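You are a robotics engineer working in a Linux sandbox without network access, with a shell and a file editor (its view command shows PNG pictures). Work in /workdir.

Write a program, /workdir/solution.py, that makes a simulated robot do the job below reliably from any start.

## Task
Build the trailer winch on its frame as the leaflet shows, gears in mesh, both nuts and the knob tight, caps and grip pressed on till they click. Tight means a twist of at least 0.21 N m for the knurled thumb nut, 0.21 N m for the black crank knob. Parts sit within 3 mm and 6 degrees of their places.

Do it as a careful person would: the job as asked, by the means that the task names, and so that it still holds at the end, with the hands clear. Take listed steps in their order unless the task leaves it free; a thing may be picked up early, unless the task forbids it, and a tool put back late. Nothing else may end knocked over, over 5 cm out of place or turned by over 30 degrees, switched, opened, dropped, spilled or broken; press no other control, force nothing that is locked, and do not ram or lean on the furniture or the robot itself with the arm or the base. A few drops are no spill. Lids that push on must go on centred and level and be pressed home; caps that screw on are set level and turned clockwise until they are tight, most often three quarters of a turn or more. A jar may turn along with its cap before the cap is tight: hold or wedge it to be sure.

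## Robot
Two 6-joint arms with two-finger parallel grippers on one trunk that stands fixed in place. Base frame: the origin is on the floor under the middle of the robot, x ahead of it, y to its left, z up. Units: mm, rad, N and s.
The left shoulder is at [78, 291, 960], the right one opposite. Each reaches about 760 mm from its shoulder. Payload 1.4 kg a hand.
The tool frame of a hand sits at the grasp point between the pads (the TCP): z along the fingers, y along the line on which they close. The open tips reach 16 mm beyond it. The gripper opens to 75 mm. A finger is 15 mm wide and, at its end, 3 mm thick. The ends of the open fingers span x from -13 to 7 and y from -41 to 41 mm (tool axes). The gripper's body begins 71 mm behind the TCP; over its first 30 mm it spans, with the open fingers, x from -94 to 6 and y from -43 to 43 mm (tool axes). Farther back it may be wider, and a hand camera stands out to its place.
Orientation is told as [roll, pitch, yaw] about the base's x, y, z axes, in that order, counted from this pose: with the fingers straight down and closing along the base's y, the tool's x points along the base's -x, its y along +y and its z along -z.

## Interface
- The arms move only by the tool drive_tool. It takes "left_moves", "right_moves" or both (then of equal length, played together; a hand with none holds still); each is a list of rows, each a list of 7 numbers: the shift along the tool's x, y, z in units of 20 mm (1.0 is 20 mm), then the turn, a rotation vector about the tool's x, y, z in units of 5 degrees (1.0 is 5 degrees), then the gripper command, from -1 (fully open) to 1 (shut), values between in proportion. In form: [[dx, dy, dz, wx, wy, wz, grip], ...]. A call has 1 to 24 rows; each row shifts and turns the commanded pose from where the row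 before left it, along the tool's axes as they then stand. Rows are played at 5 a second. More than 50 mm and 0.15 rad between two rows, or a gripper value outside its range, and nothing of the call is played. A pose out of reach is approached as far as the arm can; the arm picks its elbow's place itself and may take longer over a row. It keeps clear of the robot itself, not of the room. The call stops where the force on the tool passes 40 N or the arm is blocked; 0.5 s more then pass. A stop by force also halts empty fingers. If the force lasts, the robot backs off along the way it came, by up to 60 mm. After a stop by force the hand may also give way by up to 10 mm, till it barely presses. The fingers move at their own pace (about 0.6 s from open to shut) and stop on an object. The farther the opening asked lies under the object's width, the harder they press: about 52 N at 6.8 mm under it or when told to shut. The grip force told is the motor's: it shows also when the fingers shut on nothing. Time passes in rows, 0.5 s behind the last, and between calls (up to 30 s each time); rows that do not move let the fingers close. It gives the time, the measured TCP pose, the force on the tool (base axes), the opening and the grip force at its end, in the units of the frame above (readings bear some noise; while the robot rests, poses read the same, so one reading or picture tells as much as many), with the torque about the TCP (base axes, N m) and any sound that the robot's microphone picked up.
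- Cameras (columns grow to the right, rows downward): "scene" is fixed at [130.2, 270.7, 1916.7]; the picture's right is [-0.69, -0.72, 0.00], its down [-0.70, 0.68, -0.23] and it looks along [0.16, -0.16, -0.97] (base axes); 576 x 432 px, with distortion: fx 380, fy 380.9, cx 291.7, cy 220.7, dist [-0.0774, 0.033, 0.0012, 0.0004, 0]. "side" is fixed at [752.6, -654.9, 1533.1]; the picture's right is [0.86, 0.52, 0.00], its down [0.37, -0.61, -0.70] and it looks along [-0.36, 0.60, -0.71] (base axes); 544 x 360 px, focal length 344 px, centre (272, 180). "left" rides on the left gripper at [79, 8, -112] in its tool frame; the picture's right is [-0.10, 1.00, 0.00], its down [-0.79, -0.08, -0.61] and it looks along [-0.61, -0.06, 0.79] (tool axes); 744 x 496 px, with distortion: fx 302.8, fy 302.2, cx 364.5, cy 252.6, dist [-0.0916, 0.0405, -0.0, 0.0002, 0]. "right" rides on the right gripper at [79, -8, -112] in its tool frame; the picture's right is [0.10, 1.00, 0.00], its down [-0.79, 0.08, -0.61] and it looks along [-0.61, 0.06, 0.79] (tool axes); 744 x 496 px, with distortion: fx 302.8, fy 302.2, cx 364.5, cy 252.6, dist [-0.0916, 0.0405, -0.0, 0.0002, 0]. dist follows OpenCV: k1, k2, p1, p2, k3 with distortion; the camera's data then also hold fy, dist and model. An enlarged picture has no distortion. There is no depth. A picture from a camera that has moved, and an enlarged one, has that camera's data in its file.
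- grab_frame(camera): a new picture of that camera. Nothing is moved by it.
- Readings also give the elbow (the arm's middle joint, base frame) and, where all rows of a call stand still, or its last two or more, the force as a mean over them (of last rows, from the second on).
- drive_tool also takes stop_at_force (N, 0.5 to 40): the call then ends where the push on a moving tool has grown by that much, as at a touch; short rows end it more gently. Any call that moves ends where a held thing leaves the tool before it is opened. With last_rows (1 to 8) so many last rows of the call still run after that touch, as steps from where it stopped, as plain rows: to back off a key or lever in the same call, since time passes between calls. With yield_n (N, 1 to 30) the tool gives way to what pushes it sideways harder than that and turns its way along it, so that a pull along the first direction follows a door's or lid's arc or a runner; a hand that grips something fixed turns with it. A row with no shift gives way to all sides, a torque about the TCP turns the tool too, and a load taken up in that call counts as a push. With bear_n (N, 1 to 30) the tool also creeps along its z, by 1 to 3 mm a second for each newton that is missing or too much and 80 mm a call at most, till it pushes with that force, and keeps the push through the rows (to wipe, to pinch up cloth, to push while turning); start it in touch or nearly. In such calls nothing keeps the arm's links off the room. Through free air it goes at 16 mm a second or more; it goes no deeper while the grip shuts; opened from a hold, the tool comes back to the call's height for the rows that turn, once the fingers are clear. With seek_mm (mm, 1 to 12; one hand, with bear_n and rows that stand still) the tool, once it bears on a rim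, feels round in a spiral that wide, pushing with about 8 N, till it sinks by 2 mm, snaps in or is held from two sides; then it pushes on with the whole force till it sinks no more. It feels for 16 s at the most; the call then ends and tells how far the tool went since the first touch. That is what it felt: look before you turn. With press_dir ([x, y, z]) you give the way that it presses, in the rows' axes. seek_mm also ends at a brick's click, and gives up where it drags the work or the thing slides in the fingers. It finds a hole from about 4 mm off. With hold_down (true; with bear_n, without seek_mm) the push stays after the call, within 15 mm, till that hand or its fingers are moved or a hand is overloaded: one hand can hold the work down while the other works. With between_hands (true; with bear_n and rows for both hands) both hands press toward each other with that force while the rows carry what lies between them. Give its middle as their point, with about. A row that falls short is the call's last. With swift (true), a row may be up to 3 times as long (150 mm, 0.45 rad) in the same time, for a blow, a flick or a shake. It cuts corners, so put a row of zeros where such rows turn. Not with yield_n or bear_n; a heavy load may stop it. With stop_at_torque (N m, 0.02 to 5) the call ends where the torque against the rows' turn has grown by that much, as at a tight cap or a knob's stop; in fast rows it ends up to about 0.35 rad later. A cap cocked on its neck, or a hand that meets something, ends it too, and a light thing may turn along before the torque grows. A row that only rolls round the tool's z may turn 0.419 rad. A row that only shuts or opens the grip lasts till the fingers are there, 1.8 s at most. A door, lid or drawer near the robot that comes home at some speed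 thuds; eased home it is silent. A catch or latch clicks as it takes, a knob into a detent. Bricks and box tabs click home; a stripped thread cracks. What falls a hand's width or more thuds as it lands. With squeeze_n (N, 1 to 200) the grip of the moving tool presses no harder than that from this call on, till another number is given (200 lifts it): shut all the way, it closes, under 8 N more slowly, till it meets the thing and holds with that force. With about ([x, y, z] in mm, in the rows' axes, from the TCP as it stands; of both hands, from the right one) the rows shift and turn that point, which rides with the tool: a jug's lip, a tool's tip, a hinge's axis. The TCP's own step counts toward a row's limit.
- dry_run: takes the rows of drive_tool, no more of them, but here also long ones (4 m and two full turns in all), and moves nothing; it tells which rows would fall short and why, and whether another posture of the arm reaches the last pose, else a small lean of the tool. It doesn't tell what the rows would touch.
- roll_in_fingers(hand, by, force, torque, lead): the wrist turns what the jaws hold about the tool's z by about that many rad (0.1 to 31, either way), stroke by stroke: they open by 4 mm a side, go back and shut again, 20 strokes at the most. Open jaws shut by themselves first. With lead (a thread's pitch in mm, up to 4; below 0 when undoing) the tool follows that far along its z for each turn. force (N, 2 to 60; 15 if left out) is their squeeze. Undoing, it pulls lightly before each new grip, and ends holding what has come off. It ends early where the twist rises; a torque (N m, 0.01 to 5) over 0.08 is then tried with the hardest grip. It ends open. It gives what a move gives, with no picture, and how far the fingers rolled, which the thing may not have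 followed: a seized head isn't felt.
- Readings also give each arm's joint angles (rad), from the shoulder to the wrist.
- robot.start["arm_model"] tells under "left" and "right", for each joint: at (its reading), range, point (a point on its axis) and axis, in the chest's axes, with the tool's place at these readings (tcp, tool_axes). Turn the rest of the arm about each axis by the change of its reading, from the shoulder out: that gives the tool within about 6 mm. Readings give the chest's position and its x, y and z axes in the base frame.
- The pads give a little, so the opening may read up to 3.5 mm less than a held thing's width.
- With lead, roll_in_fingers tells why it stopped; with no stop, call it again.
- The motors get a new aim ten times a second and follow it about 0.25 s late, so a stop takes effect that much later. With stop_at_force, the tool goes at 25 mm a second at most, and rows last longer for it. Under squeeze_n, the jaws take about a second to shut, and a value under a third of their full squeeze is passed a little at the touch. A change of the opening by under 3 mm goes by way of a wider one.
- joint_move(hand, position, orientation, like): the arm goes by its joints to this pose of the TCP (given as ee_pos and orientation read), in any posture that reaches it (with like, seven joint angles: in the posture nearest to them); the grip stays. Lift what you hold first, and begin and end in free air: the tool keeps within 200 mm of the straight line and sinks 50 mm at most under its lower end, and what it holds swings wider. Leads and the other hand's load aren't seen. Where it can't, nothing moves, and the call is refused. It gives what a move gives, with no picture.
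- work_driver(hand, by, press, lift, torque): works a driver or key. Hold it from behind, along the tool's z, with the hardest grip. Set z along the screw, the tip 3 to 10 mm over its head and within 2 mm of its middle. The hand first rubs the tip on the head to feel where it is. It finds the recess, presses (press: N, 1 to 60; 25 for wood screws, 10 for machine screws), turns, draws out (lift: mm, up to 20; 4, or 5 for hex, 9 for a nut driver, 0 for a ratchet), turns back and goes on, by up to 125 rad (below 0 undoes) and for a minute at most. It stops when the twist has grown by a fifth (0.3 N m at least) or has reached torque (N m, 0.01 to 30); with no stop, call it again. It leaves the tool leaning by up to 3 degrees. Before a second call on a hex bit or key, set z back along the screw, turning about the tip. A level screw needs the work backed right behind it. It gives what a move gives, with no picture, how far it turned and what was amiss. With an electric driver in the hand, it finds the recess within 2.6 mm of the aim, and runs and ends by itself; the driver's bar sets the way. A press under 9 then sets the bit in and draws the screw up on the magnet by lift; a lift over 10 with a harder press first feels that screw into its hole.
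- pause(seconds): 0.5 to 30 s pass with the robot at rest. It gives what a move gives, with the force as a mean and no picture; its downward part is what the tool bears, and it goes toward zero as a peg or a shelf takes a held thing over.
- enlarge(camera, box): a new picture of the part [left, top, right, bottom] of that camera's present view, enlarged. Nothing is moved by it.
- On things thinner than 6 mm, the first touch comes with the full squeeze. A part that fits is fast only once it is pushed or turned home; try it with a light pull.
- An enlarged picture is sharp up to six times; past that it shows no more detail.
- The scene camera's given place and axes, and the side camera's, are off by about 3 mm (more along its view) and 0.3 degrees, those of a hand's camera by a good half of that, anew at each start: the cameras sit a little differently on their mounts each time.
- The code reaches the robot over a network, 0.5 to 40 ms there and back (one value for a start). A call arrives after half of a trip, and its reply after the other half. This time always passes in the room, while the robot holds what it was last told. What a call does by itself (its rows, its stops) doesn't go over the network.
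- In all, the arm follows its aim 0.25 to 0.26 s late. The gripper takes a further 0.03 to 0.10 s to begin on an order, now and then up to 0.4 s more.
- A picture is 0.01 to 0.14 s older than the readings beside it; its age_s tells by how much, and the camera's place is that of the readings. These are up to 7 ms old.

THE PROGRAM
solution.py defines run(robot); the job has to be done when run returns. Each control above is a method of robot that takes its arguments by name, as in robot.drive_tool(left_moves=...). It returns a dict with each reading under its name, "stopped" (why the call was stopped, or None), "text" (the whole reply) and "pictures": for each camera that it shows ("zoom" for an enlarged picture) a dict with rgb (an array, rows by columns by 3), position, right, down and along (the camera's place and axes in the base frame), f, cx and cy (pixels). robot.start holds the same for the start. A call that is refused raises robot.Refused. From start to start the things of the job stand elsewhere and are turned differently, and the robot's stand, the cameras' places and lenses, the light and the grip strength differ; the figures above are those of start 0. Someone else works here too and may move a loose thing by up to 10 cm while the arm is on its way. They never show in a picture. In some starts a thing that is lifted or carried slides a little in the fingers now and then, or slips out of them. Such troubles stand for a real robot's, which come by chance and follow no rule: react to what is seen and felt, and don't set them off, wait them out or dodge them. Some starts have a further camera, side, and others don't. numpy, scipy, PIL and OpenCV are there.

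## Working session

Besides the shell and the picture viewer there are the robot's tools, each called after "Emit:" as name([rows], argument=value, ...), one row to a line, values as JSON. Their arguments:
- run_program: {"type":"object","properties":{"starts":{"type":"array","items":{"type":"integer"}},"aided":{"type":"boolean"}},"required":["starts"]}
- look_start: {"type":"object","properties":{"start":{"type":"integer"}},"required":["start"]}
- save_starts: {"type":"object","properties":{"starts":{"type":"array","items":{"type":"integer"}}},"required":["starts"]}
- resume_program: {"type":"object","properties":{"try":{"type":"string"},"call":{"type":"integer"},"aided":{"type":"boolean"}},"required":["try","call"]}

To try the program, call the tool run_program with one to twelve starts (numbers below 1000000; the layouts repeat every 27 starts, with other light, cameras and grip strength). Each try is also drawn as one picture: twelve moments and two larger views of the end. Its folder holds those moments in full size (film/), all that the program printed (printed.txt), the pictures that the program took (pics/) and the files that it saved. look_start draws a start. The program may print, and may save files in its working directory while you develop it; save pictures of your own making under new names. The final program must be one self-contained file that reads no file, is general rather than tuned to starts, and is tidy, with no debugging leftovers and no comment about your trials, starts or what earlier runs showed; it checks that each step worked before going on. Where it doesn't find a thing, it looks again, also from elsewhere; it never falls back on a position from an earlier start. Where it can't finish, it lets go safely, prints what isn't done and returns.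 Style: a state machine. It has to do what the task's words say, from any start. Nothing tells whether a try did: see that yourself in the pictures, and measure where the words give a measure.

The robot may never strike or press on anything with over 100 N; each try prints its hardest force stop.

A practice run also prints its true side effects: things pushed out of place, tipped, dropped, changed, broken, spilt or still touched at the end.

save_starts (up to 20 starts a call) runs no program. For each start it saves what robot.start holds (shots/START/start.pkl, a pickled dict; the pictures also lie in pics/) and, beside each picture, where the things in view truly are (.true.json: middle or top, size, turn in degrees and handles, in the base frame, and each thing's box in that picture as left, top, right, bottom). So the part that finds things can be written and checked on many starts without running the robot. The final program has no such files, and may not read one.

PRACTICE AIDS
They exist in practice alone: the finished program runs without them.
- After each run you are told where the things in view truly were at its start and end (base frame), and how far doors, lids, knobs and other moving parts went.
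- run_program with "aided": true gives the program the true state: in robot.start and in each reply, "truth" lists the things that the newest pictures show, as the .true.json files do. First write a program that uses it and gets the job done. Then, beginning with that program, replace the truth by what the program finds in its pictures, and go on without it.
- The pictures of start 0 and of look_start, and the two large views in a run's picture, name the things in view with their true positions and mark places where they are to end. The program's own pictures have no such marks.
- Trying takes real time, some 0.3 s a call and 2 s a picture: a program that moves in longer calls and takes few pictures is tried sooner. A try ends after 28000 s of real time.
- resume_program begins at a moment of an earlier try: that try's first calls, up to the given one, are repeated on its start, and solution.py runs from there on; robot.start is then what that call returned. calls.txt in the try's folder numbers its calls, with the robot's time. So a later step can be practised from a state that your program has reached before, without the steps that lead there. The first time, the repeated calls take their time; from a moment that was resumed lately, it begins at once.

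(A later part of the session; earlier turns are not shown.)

```bash
cd /workdir && cat src/c_parts.py src/j_plans.py src/k_steps.py
```

```text
from b_shapes import *

# ------------------------------------------------------------------- parts
# A thing's origin is at its foot, on the axis of its hole. The frame's lies on top of its
# plate, with x from the left stud to the right one.

FRAME_HEIGHT = 24.0
LEFT_STUD, AXLE, BEARING, RIGHT_STUD = (-105, 0), (-30, 0), (32.5, 0), (105, 0)
PAWL_POST, STOP_PIN = (72, -20), (52, -31)
CRANK_PIN = (115, 0)
STAND_PEGS = ((-28, 0), (28, 0))


def frame_shape():
    s = Shape(1.0).slab(270, 120, 3, -FRAME_HEIGHT, -4).slab(249.8, 113.9, 12, -4, 0)
    s.rim(rounded(55, 14, 0, (62, 40)), 0.3).holes(0, 7.25, at=BEARING)
    for screw in itertools.product((-110, 110), (-44, 44)):
        s.holes(1.5, 4.4, at=screw)
    for stud in (LEFT_STUD, RIGHT_STUD):
        s.pin(4, 0, 84.7, 2.5, 3, stud)
    s.pin(6, 0, 83.5, 4.8, 1.2, AXLE).pin(3, 0, 19.3, 2.2, 0.8, STOP_PIN)
    s.pin(8, 0, 11.7, 7.3, 0.8, PAWL_POST).pin(4, 11.7, 29.6, 3, 1.2, PAWL_POST)
    return s.paint("white", rounded(230, 104, 20), 0)


def drum_shape():
    s = Shape().prism(gear(40, 52.5, 47, (0.08, 0.205, 0.32)), 0, 8).core(47, 0, 8)
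    s.rod(27, 8, 51).holes(51, 10.7, 7.15)
    return s.paint("brass", circle(41), 8).paint("blue", circle(19), 51)


def shaft_shape():
    s = Shape().rod(7, 0, 16).prism(gear(10, 15, 9.4, (0.05, 0.19, 0.3), 90 * DEG), 16, 26)
    s.core(9.4, 16, 26).prism(hexagon(15), 26, 37).core(7.5, 26, 37).rod(7, 37, 110)
    return s.prism(hexagon(10), 110, 119).core(5, 110, 119).pin(3.75, 119, 130, 2.5, 1.5)


def ring_shape():
    s = Shape().prism(toothed(12, [(0, 18), (0.06, 14.6)]), 0, 10).core(14.6, 0, 10)
    return s.rim(hexagon(16.3), 10).paint("steel", circle(12), 10)


def pawl_shape():
    outline = np.vstack([polar(9, np.linspace(-129.5, 129.5, 60) * DEG), (-34.9, 1), (-34.9, -1)])
    s = Shape().prism(outline, 0, 10).core(9, 0, 10).holes(10, 4.55)
    for x, half in ((-14, 5), (-22, 3.4), (-29, 2), (-34.5, 0.9)):
        s.box((x, -half, 0), (0, half, 10))
    return s.paint("red", np.vstack([circle(6.8), rounded(18, 2, 1, (-17, 0))]), 10)


def plate_shape():
    s = Shape(1.0).slab(250, 48, 12, 0, 4)
    for at, radius in ((LEFT_STUD, 4.5), (AXLE, 6.3), (BEARING, 9.85), (RIGHT_STUD, 4.5)):
        s.holes(4, radius, at=at)
    return s.paint("white", rounded(230, 36, 15), 4)


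def crank_shape():
    outline = rounded(138.3, 26, 6.3, (56.15, 0))
    outline[:, 1] -= 2.9 * np.sign(outline[:, 1]) * (outline[:, 0] > 50)
    s = Shape().prism(outline, 0, 10).rim(hexagon(10.6), 10).pin(5, 10, 50, 4.2, 1, CRANK_PIN)
    s.box((-11, -11.3, 0), (50, 11.3, 10)).box((40, -9.6, 0), (122, 9.6, 10))
    return s.paint("white", rounded(85, 10, 5, (55, 0)), 10)


def nut_shape():
    s = Shape().rod(9, 0, 5).rim(circle(14.35), 5.05, -1).flank(14.8, 5, 13).core(14.5, 5, 12.6)
    return s.core(13.2, 5, 14).holes(14, 5, 13.6).paint("brass", circle(9), 14)


def knob_shape():
    s = Shape().rod(9, 0, 5).rim(lobed(17, 3), 4.5, -1).rim(lobed(17, 3), 15.8)
    for lobe in polar(11.8, np.arange(18, 360, 72) * DEG):
        s.flank(6, 5, 15, lobe).core(5.9, 5.3, 14.5, lobe)
    s.core(14, 4.5, 15.8).holes(16, 8.4, 5.05)
    return s.paint("black", circle(11), 16).paint("brass", circle(6.6), 16)


def cap_shape(radius, bore, top, end, taper, colour):
    s = Shape().pin(radius, 0, top, end, taper).rim(circle(bore), 0, -1)
    return s.paint(colour, circle(radius / 2), top)


def stand_shape():
    s = Shape(1.0).slab(100, 40, 0, 0, 6)
    for peg in STAND_PEGS:
        s.core(9, 6, 19, peg).pin(5.1, 19, 25.2, 4, 1, peg)
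    return s.paint("wood", rounded(10, 30, 5), 6)


def rack_shape():
    s = Shape(1.0).box((-67, -10, 0), (67, 10, 6))
    return s.slab(12, 80, 0, 0, 14, (-67, 0)).slab(12, 80, 0, 0, 14, (67, 0))


def leaflet_shape():
    s = Shape()
    for z in range(0, 300, 30):
        s.box((-220, 0.45 * z - 2, z), (220, 250, z + 30))
    return s


# A finger's cross-sections in tool axes: z, least x and thickness.
FINGER = np.array([(16, -5, 3.2), (4, -16, 4.8), (-11, -29, 7.5), (-25, -42, 12.5), (-39, -60, 17.5),
                   (-50, -96, 22.5), (-66, -96, 23)], float)


def finger_shape(side):
    s = Shape()
    for wire in (((-41.7, 1.57, -24.8), (-16.2, -0.13, 3.2)), ((-3.4, 0, 15.95), (4.6, 0, 15.95)),
                 ((6.6, 0.3, 14.85), (6.6, 2.4, 14.85)), ((6.1, 4.78, 4.2), (6.1, 7.44, -10.8)),
                 ((6.1, 8.1, -12.8), (6.1, 13.1, -24.8))):
        s.wire(*np.multiply(wire, (1, side, 1)))
    for sections in (FINGER[:3], FINGER[2:5], FINGER[4:]):
        s.hull([(x, side * y, z) for z, back, thick in sections for x in (back, 7) for y in (0, thick)])
    return s


def palm_shape():
    s = Shape().box((-95, -44, -91), (7, 44, -66)).core(32, -200, -91, (-44, 0))
    return s.box((68, -25, -142), (104, 25, -104)).box((0, -16, -130), (70, 16, -100))


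SHAPES = {
    "finger": finger_shape(1),
    "thumb": finger_shape(-1),
    "palm": palm_shape(),
    "frame": frame_shape(),
    "washer": Shape().rod(16, 0, 2.5).holes(2.5, 7.15).paint("white", circle(11.5), 2.5),
    "drum": drum_shape(),
    "cheek": Shape().rod(40, 0, 1.8).rod(12.85, 1.8, 12).holes(12, 7.1)
                    .paint("brass", circle(30), 1.8),
    "shaft": shaft_shape(),
    "ring": ring_shape(),
    "pawl": pawl_shape(),
    "yellow cap": cap_shape(8, 4.2, 11.6, 7.35, 1.5, "yellow"),
    "tube": Shape().rod(9.5, 0, 70).holes(70, 4.6).paint("white", circle(7), 70),
    "plate": plate_shape(),
    "bush": Shape().rod(9, 0, 3.6).rod(14, 3.6, 12.6).holes(12.6, 7.3)
                   .paint("brass", circle(10.2), 12.6),
    "nut": nut_shape(),
    "blue cap": cap_shape(11.5, 6.2, 13.2, 10.9, 1.5, "blue"),
    "crank": crank_shape(),
    "knob": knob_shape(),
    "grip": cap_shape(13.4, 5.5, 66, 10.7, 4, "black").rim(circle(13.4), 62, -1),
    "stand": stand_shape(),
    "rack": rack_shape(),
    "block": Shape(1.0).slab(50, 50, 0, 0, 20).paint("wood", circle(20), 20),
    "leaflet": leaflet_shape(),
    "trunk": Shape().box((-200, -420, 0), (165, 420, 1300)),
}
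# The turn after which a thing looks the same again; the others are round.
PERIODS = {kind: degrees * DEG for kind, degrees in dict(
    frame=360, drum=9, shaft=180, ring=60, pawl=360, plate=360, crank=360, knob=72,
    stand=180, rack=180, block=90).items()}


@dataclass(eq=False)
class Thing:
    kind: str
    local: np.ndarray         # its pose on its carrier
    carrier: object = None    # an arm, another thing, or None for the bench

    @property
    def shape(self):
        return SHAPES[self.kind]

    @property
    def pose(self):
        return self.local if self.carrier is None else self.carrier.pose @ self.local

    @property
    def at(self):
        return self.pose[:3, 3]

    @property
    def lying(self):
        return lean_of(self.pose) > 1

    def slopes(self):
        """How it moves in the base frame with each of its unknowns."""
        return adjoint(self.pose)

    def correct(self, step):
        self.local = self.local @ nudge(step)
from i_routes import *


# ------------------------------------------------------------------- plans

@dataclass(frozen=True)
class Hold:
    """A way to take a part: where the fingertips go, its width there, and the hand's headings."""
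    tips: tuple
    width: float
    headings: range = range(0, 360, 15)
    makeshift: bool = False    # it only serves to bring the part nearer


HOLDS = {
    "washer": [Hold((0, 0, -4.5), 32)],
    "drum": [Hold((0, 0, 24), 54)],
    "cheek": [Hold((0, 0, 3.8), 25.7)],
    "shaft": [Hold((0, 0, 80), 14, range(0, 360, 12))],
    "ring": [Hold((0, 0, 2), 35, range(15, 360, 30))],
    "pawl": [Hold((0, 0, 2), 18, range(0, 360, 180)), Hold((-13, 0, 2), 44, range(90, 360, 180))],
    "yellow cap": [Hold((0, 0, 2.5), 16)],
    "tube": [Hold((0, 0, 48), 19)],
    "plate": [Hold((0, 0, -5), 48, range(0, 360, 180))],
    "bush": [Hold((0, 0, 4.5), 28)],
    "nut": [Hold((0, 0, 4), 30)],
    "blue cap": [Hold((0, 0, 3), 23)],
    "crank": [Hold((58, 0, 2), 23, range(0, 360, 180)), Hold((*CRANK_PIN, 20), 10, makeshift=True)],
    "knob": [Hold((0, 0, 4), 33)],
    "grip": [Hold((0, 0, 42), 27)],
}
TILTS = (-20, -10, 0, 10, 20, 30, 35, 40, 45, 49, 52, 57, 62)
WEIGHTS = dict(drum=4.7, cheek=1.0, shaft=1.7, tube=0.8, plate=2.5, crank=2.6, ring=0.5, nut=0.5)    # N
DRAG_SPOTS = {"crank": [(x, 0, 10) for x in (0, 45, 85)]}
ELBOW_ROOM = 18.0    # how much wider than a part the fingers open to take it


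@dataclass(eq=False)
class Grasp:
    arm: Arm
    hold: Hold
    tool: np.ndarray    # the tool's pose on the part

    @property
    def tilt(self):
        return np.pi - lean_of(self.tool)

    @property
    def opening(self):
        return min(self.hold.width + ELBOW_ROOM, FULL_OPENING)


@dataclass
class Move:
    """Take a part with this grasp and bring it to that pose."""
    grasp: Grasp
    target: np.ndarray
    cost: float
    final: bool


def hook_of(axes):
    """The spot on the back of the lower finger that bears on a part's far edge to drag it."""
    return np.array([-1.5, -4.1 * np.sign(axes[2, 1]), 9])


def tool_at(tips, heading, tilt):
    """The tool's pose with its lowest corner at that height and its pads on that upright."""
    axes = tool_axes(heading, tilt)
    offset = axes @ (np.clip(1 + 5 * tilt, -4, 6), 0, 16)
    offset[2] = min(axes[2] @ (x, 0, 16) for x in (-5, 7))
    return pose(tips - offset, axes)


def grasps_of(scene, thing):
    """All ways to take the thing with the fingers closing level."""
    holds = HOLDS[thing.kind]
    if thing.lying:
        tips = apply(thing.pose, holds[0].tips) - UP * min(holds[0].width / 2 - 2, 8)
        tools = [(holds[0], inv(thing.pose) @ tool_at(tips, bearing(way * thing.pose[:, 2]), tilt * DEG))
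                 for way in (1, -1) for tilt in range(-60, 61, 10)]
    else:
        tools = [(hold, tool_at(hold.tips, heading * DEG, tilt * DEG))
                 for hold in holds for heading in hold.headings for tilt in TILTS]
    return [Grasp(arm, hold, tool) for arm in scene.arms for hold, tool in tools]


def strain(arm, *tools):
    """A cost that grows as the joints come near their limits at any of these poses."""
    cost = 0.0
    for tool in tools:
        q = arm.solve(tool)
        if q is None:
            return np.inf
        bend = min(q[2], arm.elbow(tool)) - JOINT_LOW[2]
        near = max(0.0, 1 - leeway(q) / 0.15) ** 2 + max(0.0, 1 - bend / 0.5) ** 2
        cost = max(cost, 3 * near + 0.15 * (q[4] ** 2 + 0.3 * q[5] ** 2))
    return cost


def room_for(tool, width, things):
    """How clear the gripper is of the bench and the things, but for what is under its very tips."""
    points = apply(tool, gripper_skin(width))
    tips = points[:len(FINGER_SKIN), 2].min()
    points[:-len(PALM_SKIN), 2] = np.maximum(points[:-len(PALM_SKIN), 2], tips + 4)
    return min(clearance(points, things, 15.0), points[-len(PALM_SKIN):, 2].min() - BENCH_Z + 5)


def crowding(room):
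    return 8 / room - 8 / 15 if room > 1.5 else np.inf


def neighbours(scene, point, *left_out):
    return [t for t in scene.obstacles(*left_out) if t.shape.distance(apply(inv(t.pose), [point]))[0] < 220]


def drop_height(tool, width, things, depth):
    """How far above its seat a part must be let go to keep the gripper clear; and the room there."""
    heights = np.linspace(depth, 0, int(depth / 9) + 3)
    lowest, least = np.inf, 15.0
    for height in heights:
        room = min(room_for(raised(tool, height), width + spare, things) for spare in (0, 7))
        if room < 3:
            break
        lowest, least = height, min(least, room)
    return lowest, least


def cost_table(poses, grasps, cost):
    """The cost of each grasp at each pose; tool poses that come up again are reckoned once."""
    known, table = {}, np.zeros((len(poses), len(grasps)))
    tools = np.array(poses)[:, None] @ np.array([grasp.tool for grasp in grasps])
    keys = tools.round(2) + 0.0
    for i, j in np.ndindex(table.shape):
        key = grasps[j].arm, keys[i, j].tobytes()
        if key not in known:
            known[key] = cost(grasps[j], tools[i, j])
        table[i, j] = known[key]
    return table


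def free_spots(scene, thing, toward):
    """Poses on the open bench at which to set the thing down on its way to that point."""
    others = scene.obstacles(thing)
    grid = np.mgrid[260:640:20, -460:560:20, BENCH_Z + 5:BENCH_Z + 6].reshape(3, -1).T
    rim = scene.corners.astype(np.float32)
    room = np.min([t.shape.distance(apply(inv(t.pose), grid)) for t in others]
                  + [[cv2.pointPolygonTest(rim, point[:2], True) for point in grid]], 0)
    feet = [min((arm.foot[:2, 3] for arm in scene.arms), key=lambda foot: norm(foot - end[:2]))
            for end in (thing.at, toward)]
    both = [arm.foot[:2, 3] for arm in scene.arms]
    resting = raised(thing.pose, -BENCH_Z) if thing.lying else np.eye(4)
    resting, poses = shifted(resting, -apply(resting, HOLDS[thing.kind][0].tips) * (1, 1, 0)), []
    merits = [np.minimum(room, 65) - 0.15 * np.maximum(cdist(grid[:, :2], pair).max(1), 400)
              for pair in (feet, both)]
    for merit in merits * 4:
        spot = grid[np.argmax(np.where(room > 30, merit, -np.inf))]
        room[norm(grid - spot) < 65] = 0
        for yaw in np.arange(0, 360, 15) * DEG:
            place = upright(*spot[:2], BENCH_Z, yaw) @ resting
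            points = apply(place, part_skin(thing.kind))
            if clearance(points, others, 16) > 15 and all(
                    cv2.pointPolygonTest(rim, point[:2], True) > 15 for point in points[::5]):
                poses.append(place)
    return poses


def hidden_share(points, eye, screens):
    hidden = [t.shape.hides(apply(inv(t.pose), points), apply(inv(t.pose), eye), 0) for t in screens]
    return np.mean(np.any(hidden, 0))


def drawbacks(scene, thing, grasp, shunned):
    """A cost for a grasp from which the thing is hard to see, or that is like one that has failed."""
    tool, rims = thing.pose @ grasp.tool, thing.shape.rims[:, 0]
    screens = [t for t in scene.things if t is not thing and t.shape.height > 25 and norm(t.at - thing.at) < 150]
    hidden = hidden_share(apply(thing.pose, rims[::len(rims) // 25]),
                          (raised(tool, 20) @ grasp.arm.mount)[:3, 3], screens)
    return 4 * hidden ** 2 + sum(np.exp(-(distance_between(other, tool, 60) / 25) ** 2) for other in shunned)


def taking_cost(scene, thing):
    """A function that gives the cost of taking the thing with a grasp, the tool at a given pose."""
    around = functools.cache(lambda x, y: neighbours(scene, (x, y, BENCH_Z + 30), thing))

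    def cost(grasp, tool):
        effort = strain(grasp.arm, tool)
        if effort == np.inf:
            return effort
        things = around(*tool[:2, 3] // 40 * 40 + 20)
        room = min(room_for(raised(tool, h), grasp.opening, things) for h in (0, 30))
        return effort + crowding(room) + 0.7 * grasp.hold.makeshift

    return cost


def plan_move(scene, thing, step, seats, seat_costs, shunned):
    """The best way to bring the thing to one of its seats, or on its way there."""
    grasps = grasps_of(scene, thing)
    tilts = np.array([grasp.tilt for grasp in grasps]) ** 2
    standing, around_seat = taking_cost(scene, thing), neighbours(scene, seats[0][:3, 3], thing)

    def seated(grasp, tool):
        cost = np.inf if grasp.hold.makeshift else strain(grasp.arm, raised(tool, max(step.gates) + 8), tool)
        if cost == np.inf:
            return cost
        drop, room = drop_height(tool, grasp.hold.width, around_seat, step.depth)
        return cost + drop * step.drop_cost + 0.5 * crowding(room) if drop < step.depth else np.inf

    take = cost_table([thing.pose], grasps, standing)[0]
    for index in np.flatnonzero(take < np.inf):
        take[index] += drawbacks(scene, thing, grasps[index], shunned)
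    put = cost_table(seats, grasps, seated) + (2.5 if step.fix else 1) * tilts + np.reshape(seat_costs, (-1, 1))
    seat, best = np.unravel_index(np.argmin(take + put), put.shape)
    move = Move(grasps[best], seats[seat], (take + put).min(), True)
    note("plan", thing.kind, "take %.1f put %.1f direct %.1f" % (take.min(), put.min(), move.cost))
    detour = 2.5
    may_rest = thing.lying or not thing.carrier and thing.kind not in FOOT_HEIGHTS
    if may_rest and move.cost > take.min() + put.min() + detour + 0.5:
        spots = free_spots(scene, thing, seats[0][:3, 3])
        there = cost_table(spots, grasps, standing)
        total = take + 0.5 * tilts + there + (there + put.min(0)).min(1)[:, None] + detour
        spot, best = np.unravel_index(np.argmin(total), total.shape)
        if total.min() < move.cost:
            move = Move(grasps[best], spots[spot], total.min(), False)
    note("  ->", move.grasp.arm.hand, "tilt %.0f cost %.1f" % (move.grasp.tilt / DEG, move.cost), move.final,
         "heading %.0f %.0f" % tuple(bearing(-(p @ move.grasp.tool)[:, 0]) / DEG for p in (thing.pose, move.target)),
         thing.at, move.target[:3, 3])
    return move


def free_shifts(scene, thing, way):
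    """Shifts along the bench, about that way, for which the thing has room; each with a cost."""
    things, body = neighbours(scene, thing.at, thing), apply(thing.pose, part_skin(thing.kind))
    grasps, standing = grasps_of(scene, thing)[::3], taking_cost(scene, thing)
    tilts = np.array([grasp.tilt for grasp in grasps]) ** 2
    needed, shifts = min(4, clearance(body, things) - 1), []
    for turn in np.arange(-60, 61, 20) * DEG:
        steps = np.outer(np.arange(5, 101, 5), rz(way + turn)[:, 0])
        free = list(itertools.takewhile(lambda shift: clearance(body + shift, things, 5.0) > needed, steps))
        for shift in free[:3:-4]:
            there = (cost_table([shifted(thing.pose, shift)], grasps, standing) + 2 * tilts).min()
            shifts.append((min(there, 9 - norm(shift) / 30) + norm(shift) / 200 + 0.5 * turn ** 2, shift))
    return sorted(shifts, key=lambda option: option[0])


def hooks_on(thing, heading):
    """Poses at which shut fingers reach over a low thing with that heading and lie on its far edge."""
    for top in DRAG_SPOTS.get(thing.kind, [UP * thing.shape.height] * int(thing.shape.height < 20)):
        ray = apply(thing.pose, top) + np.outer(np.arange(0, 22, 0.5), rz(heading)[:, 0])
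        for edge in ray[thing.shape.distance(apply(inv(thing.pose), ray - 1.5 * UP)) > 0][:1]:
            for tilt, roll in itertools.product((35, 42, 48, 53, 58, 62), (-90, 90)):
                axes = tool_axes(heading, tilt * DEG) @ rz(roll * DEG)
                yield pose(edge - axes @ hook_of(axes), axes)


def plan_drag(scene, thing):
    """An arm, a pose at which its shut fingers hook the thing, and a shift that draws it nearer."""
    things, best, least = neighbours(scene, thing.at, thing), None, np.inf
    for arm in scene.arms:
        out = bearing(thing.at - arm.foot[:3, 3])
        if thing.lying or all(arm.solve(tool) is None for tool in hooks_on(thing, out)):
            continue
        for (price, shift), slant in itertools.product(free_shifts(scene, thing, out + np.pi), (0, -0.3, 0.3)):
            for tool in hooks_on(thing, bearing(-shift) + slant):
                cost = price + 2 * abs(slant) + (np.pi - lean_of(tool)) ** 2
                if cost < least:
                    cost += strain(arm, tool, shifted(tool, shift))
                if cost < least:
                    cost += crowding(min(room_for(shifted(tool, shift * k / 4), 0, things) for k in range(5)))
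                if cost < least:
                    best, least = (arm, tool, shift), cost
    note("  drag", least, best and (best[0].hand, best[0].solve(best[1]), 180 - lean_of(best[1]) / DEG, best[2]))
    return best


def vantage(scene, arm, points, screens, keep_off, other_eye=None):
    """A way to where the arm sees these points well, across the other eye's line."""
    centre = points.mean(0)
    things = scene.obstacles()
    screens = [t for t in screens if norm(t.at - centre) < 260]
    cloud = gripper_skin(FULL_OPENING)[::4]

    def promise(q):
        sight = centre - (arm.frames(q)[-1] @ arm.mount)[:3, 3]
        across = 1 if other_eye is None else norm(np.cross(unit(sight), unit(centre - other_eye)))
        return across / (norm(sight) + 150)

    def share(q):
        frames = arm.frames(q)
        camera, gripper = frames[-1] @ arm.mount, apply(frames[-1], cloud)
        if (gap_between(swept(arm, [q]), keep_off) < ARMS_APART + 10 or gripper[:, 2].min() < BENCH_Z + 35
                or clearance(gripper, things) < 25
                or not arm.lens.inside(arm.lens.lens(apply(inv(camera), centre)), 40)):
            return 0.0
        return (1 - hidden_share(points, camera[:3, 3], screens + arm.gripper(frames[-1], FULL_OPENING)[:2])) ** 2

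    options, straight = [], bearing(centre - arm.foot[:3, 3])
    for turn, dip, distance, off_axis in itertools.product(
            np.arange(-75, 76, 15) * DEG, np.array([15, 27, 42]) * DEG,
            (190, 240, 300, 370, 450, 550), np.array([15, 45]) * DEG):
        axes = tool_axes(straight + turn, np.pi / 2 - dip - off_axis)
        eye = centre - distance * (rz(straight + turn) @ ry(dip))[:, 0]
        options.append(arm.solve(pose(eye - axes @ arm.mount[:3, 3], axes), EASY_ELBOW + 0.1))
    best, merit = None, 1.25 * promise(arm.q) * share(arm.q)
    for q in sorted((q for q in options if q is not None and leeway(q) > 0.12), key=promise, reverse=True):
        if promise(q) <= merit:
            break
        value = promise(q) * share(q)
        if value > 1.03 * merit:
            path = plan_route(scene, arm, q)
            if gap_between(swept(arm, path), partner_balls(arm)) > ARMS_APART and arm.allows(path):
                best, merit = path, value
    note("  vantage", arm.hand, "moves" if best is not None else "stays", "%.2f" % (merit * 400))
    return best
from j_plans import *


# ------------------------------------------------------------- the leaflet

@dataclass(frozen=True)
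class Step:
    kind: str
    guide: str          # the thing whose pin or hole it goes on
    at: tuple           # that pin's place on the guide
    seat: float         # the height of the part's foot on the guide when it is home
    mouth: float        # and where it first meets the pin
    fix: str = ""       # how it is made fast
    drop_cost: float = 0.02
    ledges: tuple = ()  # further heights at which it may catch

    @property
    def depth(self):
        return self.mouth - self.seat

    @property
    def gates(self):
        """The heights over the seat at which the part has to be in line, from the top down."""
        return sorted((height - self.seat for height in (self.mouth, *self.ledges)), reverse=True)


STEPS = (
    Step("washer", "frame", AXLE, 0, 83.5),
    Step("drum", "frame", AXLE, 1.5, 83.5, drop_cost=0.2),
    Step("cheek", "frame", AXLE, 53.5, 83.5),
    Step("washer", "frame", AXLE, 65.5, 83.5),
    Step("shaft", "frame", BEARING, -15.4, 0, drop_cost=1),
    Step("ring", "shaft", (0, 0), 26, 130, drop_cost=0.05, ledges=(110,)),
    Step("pawl", "frame", PAWL_POST, 12, 29.6, drop_cost=0.2),
    Step("yellow cap", "frame", PAWL_POST, 22, 29.6, "press", 1),
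    Step("tube", "frame", LEFT_STUD, 0, 84.7),
    Step("tube", "frame", RIGHT_STUD, 0, 84.7),
    Step("plate", "frame", (0, 0), 70, 84.7, drop_cost=0.5, ledges=(114.6,)),
    Step("bush", "shaft", (0, 0), 85.7, 130, drop_cost=0.1, ledges=(110,)),
    Step("nut", "frame", LEFT_STUD, 74, 84.7, "screw", 0.3),
    Step("nut", "frame", RIGHT_STUD, 74, 84.7, "screw", 0.3),
    Step("blue cap", "frame", AXLE, 74, 83.5, "press", 0.3),
    Step("crank", "shaft", (0, 0), 110, 130, drop_cost=0.5),
    Step("knob", "shaft", (0, 0), 120, 130, "screw", 0.3),
    Step("grip", "crank", CRANK_PIN, 10, 50, "press", 1),
)
PAWL_YAW = 2.5 * DEG


def seat_of(scene, step, yaw=0.0):
    return scene.one(step.guide).pose @ upright(*step.at, step.seat, yaw)


def meshing_yaw(scene):
    """A turn of the shaft on the frame at which its teeth fall between the drum's."""
    drum = yaw_of(inv(scene.one("frame").pose) @ scene.one("drum").pose)
    return wrap(-4 * drum, 36 * DEG)


def seat_yaws(scene, step):
    """The turns on its guide in which the part may sit, and what speaks against each."""
    if step.kind == "shaft":
        yaws = meshing_yaw(scene) + np.arange(0, 360, 36) * DEG
        return yaws, 3 * np.abs(wrap(yaws, 60 * DEG))
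    if step.kind == "crank":
        shaft = yaw_of(inv(scene.one("frame").pose) @ scene.one("shaft").pose)
        return [wrap(shaft, 60 * DEG) - shaft], 0.0
    fixed = {"pawl": [PAWL_YAW], "plate": [0.0], "ring": np.arange(0, 360, 60) * DEG}
    return fixed.get(step.kind, np.arange(0, 360, 15) * DEG), 0.0


def nearest_seat(scene, step, place):
    """The turn of the seat that suits a part which is about to come down in that pose."""
    yaws, costs = seat_yaws(scene, step)
    return yaws[np.argmin(costs + 4 * np.abs(wrap(np.subtract(yaws, yaw_of(inv(seat_of(scene, step)) @ place)))))]


def plan_step(scene, step, thing, shunned=(), in_place=False):
    yaws, costs = ([nearest_seat(scene, step, thing.pose)], 0.0) if in_place else seat_yaws(scene, step)
    return plan_move(scene, thing, step, [seat_of(scene, step, yaw) for yaw in yaws], costs, shunned)
```

```bash
cd /workdir && cat src/l_skills.py src/n_main.py
```

```text
from k_steps import *

# ------------------------------------------------------------------ skills

SQUEEZE = 30
# How the shaft and the crank may lean and turn when they are touched.
PLAY = {"shaft": spread(0.2, 0.2, 0.1, 0.012, 0.012, 0.08), "crank": spread(0.5, 0.5, 0.5, 0.02, 0.05, 0.05)}


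def slid(thing):
    """How far a held thing may have slid and rolled between the pads."""
    carry = adjoint(inv(thing.local) @ pose((0, 0, 10)))
    return carry @ spread(2.5, 0.5, 2.5, 0.03, 0.08, 0.03) @ carry.T + spread(0, 0, 0, 0, 0, 0.06)


def headroom(scene, thing, place):
    """How far above that place the thing is clear of all that stands close by."""
    outline = apply(place, part_skin(thing.kind))[::4] * (1, 1, 0)
    outline = np.vstack([outline, np.c_[circle(25, place[:2, 3])[::8], np.zeros(12)]])
    things = neighbours(scene, place[:3, 3], thing, scene.leaflet)
    for height in range(160, 0, -10):
        if clearance(outline + UP * (place[2, 3] + height), things) < 12:
            return height + 10
    return 10


def reach_over(scene, arm, tool, height):
    """Brings the tool above that pose, with the way down to it free."""
    goal = arm.reach(raised(tool, height), EASY_ELBOW)
    travel(scene, arm, goal, np.linspace(goal, arm.reach(tool), 4))


def watch(scene, arm, thing, extra, any_turn=False):
    if not scene.look_at(arm, thing, extra, any_turn) and not scene.look_at(arm, thing, 5 * extra):
        raise Lost(f"the {thing.kind} is not in sight")


def close_on(scene, thing, grasp, extra):
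    """Grips the thing where it stands."""
    arm = grasp.arm
    arm.opening = grasp.opening
    goal = thing.pose @ grasp.tool
    reach_over(scene, arm, goal, max(corners_of(thing)[:, 2].max() - goal[2, 3] + 38, 30))
    watch(scene, arm, thing, extra)
    arm.slide(raised(thing.pose @ grasp.tool, 5))
    watch(scene, arm, thing, extra / 4)
    goal = thing.pose @ grasp.tool
    arm.settle(goal, above=5, within=1.3)
    arm.sink(arm.at[2] - goal[2, 3])
    note("  take err", apply(inv(goal), arm.at))
    arm.grip(0, SQUEEZE)
    note("  width", arm.width, "of", grasp.hold.width, apply(inv(goal), arm.at))
    if abs(arm.width + 1 - grasp.hold.width) > 4.5:
        raise Lost(f"the fingers missed the {thing.kind}")


def take(scene, thing, grasp):
    arm = grasp.arm
    close_on(scene, thing, grasp, standing_doubt(thing, 3, 1))
    height = 25 if thing.carrier is None else headroom(scene, thing, thing.pose)
    attach(scene, arm, thing, grasp)
    arm.slide(raised(arm.pose, height), 6)
    watch(scene, arm, thing, slid(thing))


def attach(scene, arm, thing, grasp):
    """Notes that the pads have centred the thing between them and carry it."""
    tracker = scene.tracker
    tracker.hand_over(thing, arm)
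    between_pads = thing.pose @ grasp.tool
    carry = adjoint(grasp.tool)
    tracker.loosen(thing, carry @ spread(0.5, 2, 0.5, 0.02, 0.015, 0.02) @ carry.T)
    tracker.measure(tracker.slopes(thing, arm, between_pads)[1:2],
                    -apply(inv(arm.pose), between_pads[:3, 3])[1:2], spread(0.4))
    arm.held, arm.held_width = thing, arm.width
    arm.load = WEIGHTS.get(thing.kind, 0.2), apply(thing.local, thing.shape.bounds.mean(0))


def let_go(scene, arm, carrier, spare=10.0):
    arm.unload(carrier)
    arm.aim = arm.q
    arm.grip(arm.width + spare)


def set_down(scene, arm, place):
    thing = arm.held
    reach_over(scene, arm, place @ inv(thing.local), 25)
    scene.look_around(arm)
    scene.look_at(arm, thing, slid(thing))
    goal = place @ inv(thing.local)
    arm.slide(raised(goal, 5))
    arm.sink(arm.at[2] - goal[2, 3] + 1)
    let_go(scene, arm, None, ELBOW_ROOM)
    thing.local = pose((*thing.at[:2], place[2, 3]), rz(yaw_of(thing.pose @ inv(place))) @ place[:3, :3])
    scene.tracker.enter(thing, standing_doubt(thing, 1.5))
    arm.slide(raised(arm.pose, thing.shape.height + 15))


def drag(scene, thing, arm, tool, shift):
    """Hooks the thing with shut fingers and draws it along the bench."""
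    planned, tip = thing.at.copy(), hook_of(tool[:3, :3])
    arm.opening, arm.squeeze = 0, SQUEEZE
    reach_over(scene, arm, tool, 30)
    watch(scene, arm, thing, standing_doubt(thing, 3, 1))
    arm.slide(shifted(tool, thing.at - planned + 8 * UP))
    scene.look_at(arm, thing)
    tool = shifted(tool, thing.at - planned)
    arm.settle(tool, tip, above=6, within=1.5)
    arm.sink(arm.at[2] - tool[2, 3] + 1, 5)
    with arm.bearing(3, tip):
        arm.play([arm.reach(tool)] * 2)
        note("  bearing", apply(arm.pose, tip) - apply(tool, tip), arm.force)
        arm.follow([arm.reach(shifted(tool, part)) for part in np.linspace(0, shift, int(norm(shift) / 5) + 2)])
    note("  dragged", apply(arm.pose, tip) - apply(shifted(tool, shift), tip), arm.force)
    arm.play([arm.q] * 2)
    arm.slide(shifted(arm.pose, 35 * UP + 20 * unit(shift)))
    thing.local = shifted(thing.local, shift)
    scene.tracker.loosen(thing, standing_doubt(thing, 4))
    watch(scene, arm, thing, standing_doubt(thing, 6), any_turn=True)


def back_off(scene, arm):
    """After a mishap: opens a hand that carries nothing, and raises the hand clear."""
    arm.aim = arm.q
    with contextlib.suppress(Stopped, Lost):
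        if arm.held:
            arm.grip(0, arm.squeeze)
    with contextlib.suppress(Stopped, Lost):
        if not arm.held:
            arm.grip(arm.opening or arm.width + 14)
    if arm.at[2] < 930:
        path = arm.line(raised(arm.pose, min(960 - arm.at[2], 110 if arm.held else 60)), 10)
        with contextlib.suppress(Stopped, Lost):
            arm.follow(path)


def push_till_click(arm, tool, point, forces):
    """Pushes a point of the tool down toward that pose, harder and harder; tells whether something clicked."""
    clicks = arm.clicks
    for force in forces:
        with arm.bearing(force, point):
            arm.play([arm.reach(raised(tool, -1))] * 3)
        note("  push", force, arm.clicks - clicks, arm.at - tool[:3, 3], arm.force)
        if arm.clicks > clicks or arm.at[2] < tool[2, 3] - 6:
            break
    arm.play([arm.q] * 2)
    return arm.clicks > clicks


class Fitting:
    """Puts the part in one hand on its pin while the other hand's camera looks on."""

    def __init__(self, scene, arm, step, tool):
        self.scene, self.arm, self.step, self.thing = scene, arm, step, arm.held
        self.helper, self.guide = arm.partner, scene.one(step.guide)
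        self.wobbly = scene.one("crank") if step.kind == "knob" else self.guide
        self.yaw = nearest_seat(scene, step, tool @ self.thing.local)
        self.clicks = arm.clicks
        self.over = max(headroom(scene, self.thing, self.place(0)), step.depth + 15)

    def place(self, height):
        return seat_of(self.scene, self.step, self.yaw) @ pose(UP * height)

    def tool(self, height):
        return self.place(height) @ inv(self.thing.local)

    @property
    def height(self):
        return apply(inv(self.place(0)), self.thing.at)[2]

    @property
    def aside(self):
        return norm(apply(inv(self.place(0)), self.thing.at)[:2])

    @property
    def threaded(self):
        return self.height < self.step.depth - 7 and self.aside < 8

    @property
    def clicked(self):
        return self.arm.clicks > self.clicks

    def approach(self):
        scene, arm = self.scene, self.arm
        reach_over(scene, arm, self.tool(0), self.over)
        mouth = self.tool(self.step.depth + 4)
        radius = min(self.thing.shape.bounds[1, 1], 14)
        points = apply(self.place(self.step.depth),
                       [(*p, z) for r, z in ((4, -3), (radius, 5), (radius, 14)) for p in circle(r)[::9]])
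        keep_off = swept(arm, [arm.reach(self.tool(h)) for h in (0, self.over / 2, self.over + 20)])
        screens = [t for t in scene.things if t not in (self.thing, self.guide)] + arm.gripper(mouth)
        path = vantage(scene, self.helper, points, screens, keep_off, (mouth @ arm.mount)[:3, 3])
        self.helper.opening = FULL_OPENING
        if path:
            self.helper.follow(path)
        elif self.helper.width < FULL_OPENING - 5:
            self.helper.grip(FULL_OPENING)

    def look(self, *arms):
        """Sees the part and the top of its pin in the same pictures."""
        scene, seen = self.scene, set()
        for arm in arms:
            pin = apply(self.place(min(self.step.depth, self.height)), list(itertools.product((-12, 12), (-12, 12), (-25, 5))))
            view = scene.picture(arm, np.vstack([pin, corners_of(self.thing)]))
            extras = {scene.one("frame"): None, self.guide: None,
                      self.wobbly: PLAY.get(self.wobbly.kind), self.thing: slid(self.thing)}
            seen |= {thing for thing, extra in extras.items() if scene.sight(view, thing, extra) > ENOUGH}
            show(scene.aimed(view), [self.thing, self.guide])  # DEV
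        note("  off", step_of(inv(self.place(self.step.depth)) @ self.thing.pose) * (1, 1, 1, 57.3, 57.3, 57.3), "sd",
             np.sqrt(np.diag(scene.tracker.expect(scene.tracker.slopes(self.thing, self.guide, self.thing.pose))))[:3])
        if self.thing not in seen:
            watch(scene, self.arm, self.thing, 3 * slid(self.thing))
        if self.guide not in seen and self.guide.kind == "crank":
            watch(scene, arms[0], self.guide, 4 * PLAY["crank"])

    def line_up(self):
        arm, depth = self.arm, self.step.depth
        self.look(arm)
        if self.step.gates[0] > depth:
            arm.slide(self.tool(self.step.gates[0] + 8))
            arm.settle(self.tool(self.step.gates[0]), self.thing.local[:3, 3], above=6, within=1.5)
        arm.slide(self.tool(depth + 7))
        for _ in range(3):
            before = self.thing.local
            self.look(self.helper, arm)
            arm.settle(self.tool(depth - 1), self.thing.local[:3, 3], above=6)
            if distance_between(before, self.thing.local, 50) < 3:
                break

    def report(self, tag):  # DEV
        note("  " + tag, step_of(inv(self.place(0)) @ self.thing.pose) * (1, 1, 1, 57.3, 57.3, 57.3),  # DEV
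             self.arm.force, self.arm.width)  # DEV

    def enter(self):
        """Sinks onto the top of the pin; tells whether the part has caught it."""
        arm, depth = self.arm, self.step.depth
        self.report("lined up")  # DEV
        arm.sink(self.height - depth + 5.5, 3)
        self.report("sunk")  # DEV
        if self.height > depth - 3 or self.step.fix == "screw":
            with arm.bearing(1.2 if self.guide.kind == "crank" else 3, self.thing.local[:3, 3]):
                arm.shiver(arm.reach(self.tool(self.height - 1)), 6)
            self.report("nudged")  # DEV
        if self.height < depth - 4 and self.aside < 2.5 and not self.step.fix:
            return True
        self.look(self.helper, arm)
        return self.aside < (1.8 if self.height > depth - 3 else 3.0)

    def stir(self, radius, twist):
        """Leans on the part and stirs it, so that it finds its way down."""
        arm, path, low = self.arm, [], self.place(self.height - 8)
        for angle in np.arange(13) * np.pi / 3:
            stir = upright(*polar(radius * min(1, 0.5 + angle / 8), angle), 0, twist * np.sin(angle / 2))
            path.append(arm.reach(low @ stir @ inv(self.thing.local)))
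        arm.follow([*path, arm.reach(low @ inv(self.thing.local))])

    def lower(self, height, slack):
        """Goes down to that height over the seat; tells whether it got within the slack of it."""
        twist = 4 * DEG if self.thing.kind in ("shaft", "crank", "ring") else 0.0
        self.arm.slide(self.tool(height - 1.5), 7)
        self.report("lowered")  # DEV
        for radius in (0, 1.5, 3.0):
            if self.height < height + slack:
                break
            if radius:
                self.stir(radius, twist * radius)
            if self.height > height + 8:
                self.arm.slide(self.tool(max(height, self.height - 25)), 7)
            self.arm.shiver(self.arm.reach(self.tool(max(height - 3, self.height - 12))), 6)
            self.report("wiggled")  # DEV
        return self.height < height + slack and self.aside < 4.5

    def drop(self):
        """How far above its seat the part has to be let go."""
        things = neighbours(self.scene, self.place(0)[:3, 3], self.thing)
        return min(drop_height(self.tool(0), self.arm.width, things, self.step.depth)[0], self.step.depth - 6)

    def ease(self):
        """Lifts a part that has caught on its way down, and brings it in line again."""
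        height = self.height + 5
        self.arm.slide(self.tool(height), 5)
        self.look(self.helper, self.arm)
        self.arm.shiver(self.arm.reach(self.tool(height)))

    def work_down(self, height, slack):
        for _ in range(2):
            if self.lower(height, slack):
                return True
            if not self.threaded:
                return False
            self.ease()
        return self.lower(height, slack)

    def go_home(self):
        """Takes the part down as far as the gripper can follow it; tells whether it may be let go."""
        depth = self.step.depth
        if self.step.fix == "screw":
            return self.height < depth - 1.5
        for gate in self.step.gates:
            if self.drop() + 20 < gate < self.height + 12 and not self.work_down(gate - 12, 7):
                return self.threaded
        if self.step.fix == "press":
            if not self.work_down(0, min(depth - 2, 8)):
                return False
            if not self.clicked:
                push_till_click(self.arm, self.tool(0), self.thing.local[:3, 3], (5, 10, 15, 20))
            return True
        if self.thing.kind == "ring" and self.height > 60:
            self.arm.slide(self.tool(max(self.drop(), 50)), 7)
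            self.scene.look_at(self.helper, self.guide, PLAY["shaft"])
            self.look(self.arm)
        drop = self.drop()
        note("  drop", drop)
        return self.work_down(drop, min(3 + drop, 7)) or self.threaded

    def release(self):
        let_go(self.scene, self.arm, self.guide)
        self.arm.slide(raised(self.arm.pose, max(self.over - self.height, 25)))

    def check(self):
        """Looks where the part has come to rest; tells whether it is on its pin."""
        scene, thing = self.scene, self.thing
        fell = np.clip(self.height, 0, 25)
        yaw = yaw_of(inv(self.guide.pose) @ thing.pose)
        thing.carrier, thing.local = self.guide, upright(*self.step.at, self.step.seat, yaw)
        scene.tracker.enter(thing, spread(0.4, 0.4, 0.7, 0.01, 0.01, 0.03))
        extra = spread(0.3, 0.3, 3 + fell / 2.5, 0.03, 0.03, 0.1)
        seen = [scene.look_at(arm, thing, extra, thing.kind == "drum") for arm in (self.arm, self.helper)]
        self.report("CHECK " + thing.kind + str(seen))  # DEV
        if any(seen):
            return True
        poses = [thing.pose @ pose(UP * height) for height in np.arange(0, self.step.gates[0] + 4, 6)]
        scene.tracker.loosen(thing, spread(1, 1, 2, 0.02, 0.02, 0.1))
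        view = scene.picture(self.helper, np.vstack([corners_of(Thing(thing.kind, place)) for place in poses]))
        scene.find_among(view, thing, poses)
        return scene.sight(view, thing, extra) > 1.5 * ENOUGH
from m_fastening import *


# ----------------------------------------------------------- state machine

# Where a hand looks about: swing, heading, tilt, height, and how far short of the frame.
LOOKOUTS = ((0, 0, 20, 980, 90), (0.3, 0.7, 15, 930, 60), (0.6, -0.7, 25, 930, 60))
SEARCHES = ((0.3, 0, 0, 1000, 250), (0, 0, 15, 950, 0), (0.8, 0, 10, 960, 40))
PATIENCE = 9    # mishaps in one step, and moves on a part's way


class Builder:
    """Each state is a method that does its work, checks it and gives the next state."""

    def __init__(self, robot):
        self.scene = Scene(robot)
        self.todo, self.done = list(STEPS), []
        self.thing = self.move = self.dragging = self.origin = self.fitting = None
        self.mishaps, self.tried, self.calibrated = [], [], False

    def run(self, state):
        while state:
            checkpoint((self, state.__name__), state.__name__ + " " + (self.todo[0].kind if self.todo else ""))  # DEV
            try:
                state = state()
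            except Exception as mishap:
                mishap_note(mishap)  # DEV
                self.mishaps.append(mishap)
                state = self.recover if len(self.mishaps) <= PATIENCE else self.give_up

    @property
    def step(self):
        return self.todo[0]

    @property
    def arm(self):
        return self.move.grasp.arm

    def park(self, *arms):
        for arm in sorted(arms or self.scene.arms, key=lambda arm: -arm.at[2]):
            if norm(arm.q - parked(arm)) > 0.1:
                travel(self.scene, arm, parked(arm))

    def look_out(self, arm, swing, heading, tilt, height, short):
        toward = (self.scene.one("frame").at - arm.foot[:3, 3])[:2]
        way = bearing(toward) + swing * arm.side
        spot = polar(np.clip(norm(toward) - short, 300, 480), way, arm.foot[:2, 3])
        axes = tool_axes(way + heading * arm.side, tilt * DEG)
        travel(self.scene, arm, arm.reach(pose((*spot, height), axes), EASY_ELBOW + 0.3))

    def spare_parts(self):
        return [thing for thing in self.scene.all(self.step.kind) if thing not in self.done]

    def survey(self):
        self.park()
        self.scene.survey(self.step.kind)
        note("missing", [kind for kind in MARKS if self.scene.lacking(kind)])
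        return self.choose if self.calibrated else self.calibrate

    def calibrate(self):
        """Learns how each arm and its camera truly stand."""
        for arm in self.scene.arms[::-1]:
            arm.opening = 40
            for lookout in LOOKOUTS:
                self.look_out(arm, *lookout)
                if lookout is LOOKOUTS[0]:
                    self.scene.look_at_fingers(arm)
                self.scene.look_around(arm, together=True)
        self.calibrated = True
        return self.choose

    def choose(self):
        if not self.spare_parts():
            return self.search
        seat = seat_of(self.scene, self.step)[:3, 3]
        self.thing = min(self.spare_parts(), key=lambda thing: norm(thing.at - seat))
        return self.examine if self.mishaps or self.step.kind == "shaft" else self.fetch

    def search(self):
        """Looks with the hands' cameras for a part that the one overhead does not show."""
        scene, kind = self.scene, self.step.kind
        for arm, lookout in itertools.product(scene.arms, SEARCHES):
            self.park(arm.partner)
            arm.opening = FULL_OPENING
            self.look_out(arm, *lookout)
            scene.seek(overhead_map(scene.picture(arm), []), "block" if kind == "shaft" else kind)
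            scene.add_holders()
            if self.spare_parts():
                self.thing = self.spare_parts()[0]
                return self.examine
        raise Lost(f"the {kind} is nowhere to be seen")

    def examine(self):
        """Has a close look at a part whose turn, height or lean is in doubt."""
        scene, thing = self.scene, self.thing
        arm = min(scene.arms, key=lambda arm: norm(arm.foot[:3, 3] - thing.at))
        points = apply(thing.pose, part_skin(thing.kind))
        screens = [other for other in scene.things if other is not thing]
        arm.opening = FULL_OPENING
        arm.follow(vantage(scene, arm, points[::len(points) // 25 + 1], screens, partner_balls(arm)) or [arm.q])
        extra = standing_doubt(thing, 4, 7, 0.06) if self.mishaps else standing_doubt(thing, 1)
        watch(scene, arm, thing, extra, any_turn=thing.kind == "shaft" or thing.lying)
        return self.fetch

    def fetch(self):
        if len(self.tried) > PATIENCE:
            raise Stopped(f"the {self.thing.kind} cannot be brought to its place")
        self.move, self.fitting = plan_step(self.scene, self.step, self.thing, self.tried), None
        tool, self.origin = self.thing.pose @ self.move.grasp.tool, self.thing.pose
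        self.tried.append(tool)
        if self.move.cost == np.inf or self.arm.solve(tool, EASY_ELBOW + (0.15 if self.mishaps else -0.05)) is None:
            self.dragging = plan_drag(self.scene, self.thing)
            if self.dragging:
                return self.draw_near
        if self.move.cost == np.inf:
            raise Stopped(f"the {self.thing.kind} is out of reach")
        take(self.scene, self.thing, self.move.grasp)
        return self.fit if self.move.final else self.pass_on

    def draw_near(self):
        drag(self.scene, self.thing, *self.dragging)
        return self.fetch

    def pass_on(self):
        set_down(self.scene, self.arm, self.move.target)
        return self.fetch

    def put_back(self):
        set_down(self.scene, self.arm, self.origin)
        return self.fetch

    def fit(self):
        fitting = Fitting(self.scene, self.arm, self.step, self.move.target @ self.move.grasp.tool)
        fitting.approach()
        self.fitting = fitting
        for _ in range(3):
            fitting.line_up()
            if fitting.enter() and fitting.go_home():
                fitting.release()
                return self.inspect
            self.arm.slide(fitting.tool(self.step.depth + 12))
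        raise Stopped(f"the {self.thing.kind} does not go on")

    def inspect(self):
        if not self.fitting.check():
            self.scene.tracker.hand_over(self.thing, None)
            self.fitting = None
            raise Lost(f"the {self.thing.kind} is not in its place")
        if self.step.fix == "screw":
            return self.screw
        if self.step.fix == "press" and not self.fitting.clicked:
            return self.press
        return self.tick_off if self.fitting.height < 2.5 else self.reseat

    def reseat(self):
        """Takes hold of a part that has stuck on its pin, and works it down."""
        scene, thing = self.scene, self.thing
        self.move = plan_step(scene, self.step, thing, self.tried, in_place=True)
        self.tried.append(thing.pose @ self.move.grasp.tool)
        if self.move.cost == np.inf or len(self.tried) > PATIENCE:
            raise Stopped(f"the {thing.kind} does not go home")
        close_on(scene, thing, self.move.grasp, standing_doubt(thing, 1, 2, 0.03))
        attach(scene, self.arm, thing, self.move.grasp)
        self.fitting = Fitting(scene, self.arm, self.step, self.arm.pose)
        self.fitting.ease()
        if not self.fitting.go_home():
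            self.arm.slide(self.fitting.tool(self.step.depth + 12))
            return self.fit
        self.fitting.release()
        return self.inspect

    def press(self):
        if not press(self.scene, self.thing):
            raise Stopped(f"the {self.thing.kind} does not click")
        return self.inspect

    def screw(self):
        screwing = Screwing(self.scene, self.step, self.thing)
        screwing.get_ready()
        tight = screwing.run_down()
        screwing.leave()
        if not tight:
            raise Stopped(f"the {self.thing.kind} does not get tight")
        return self.tick_off

    def tick_off(self):
        self.done.append(self.thing)
        self.todo.pop(0)
        self.fitting, self.mishaps, self.tried = None, [], []
        return self.choose if self.todo else self.finish

    def recover(self):
        """Frees the hands, and goes on from where the part now is."""
        for arm in self.scene.arms:
            back_off(self.scene, arm)
        if not self.todo:
            return self.finish
        if self.move and self.arm.held:
            self.park(self.arm.partner)
            if len(self.mishaps) % 2 == 0 and self.origin[2, 3] < BENCH_Z + 2:
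                return self.put_back
            return self.fit if self.move.final else self.pass_on
        return self.inspect if self.fitting else self.survey

    def give_up(self):
        print(f"Stopped: {self.mishaps[-1]}. Not done:", ", ".join(step.kind for step in self.todo) or "parking")
        for arm in self.scene.arms:
                back_off(self.scene, arm)
                if arm.held:
                    set_down(self.scene, arm, self.origin)
                self.park(arm)

    def finish(self):
        self.park()
        print("The winch is built.")


def run(robot):
    builder = Builder(robot)
    builder.run(builder.survey)
```

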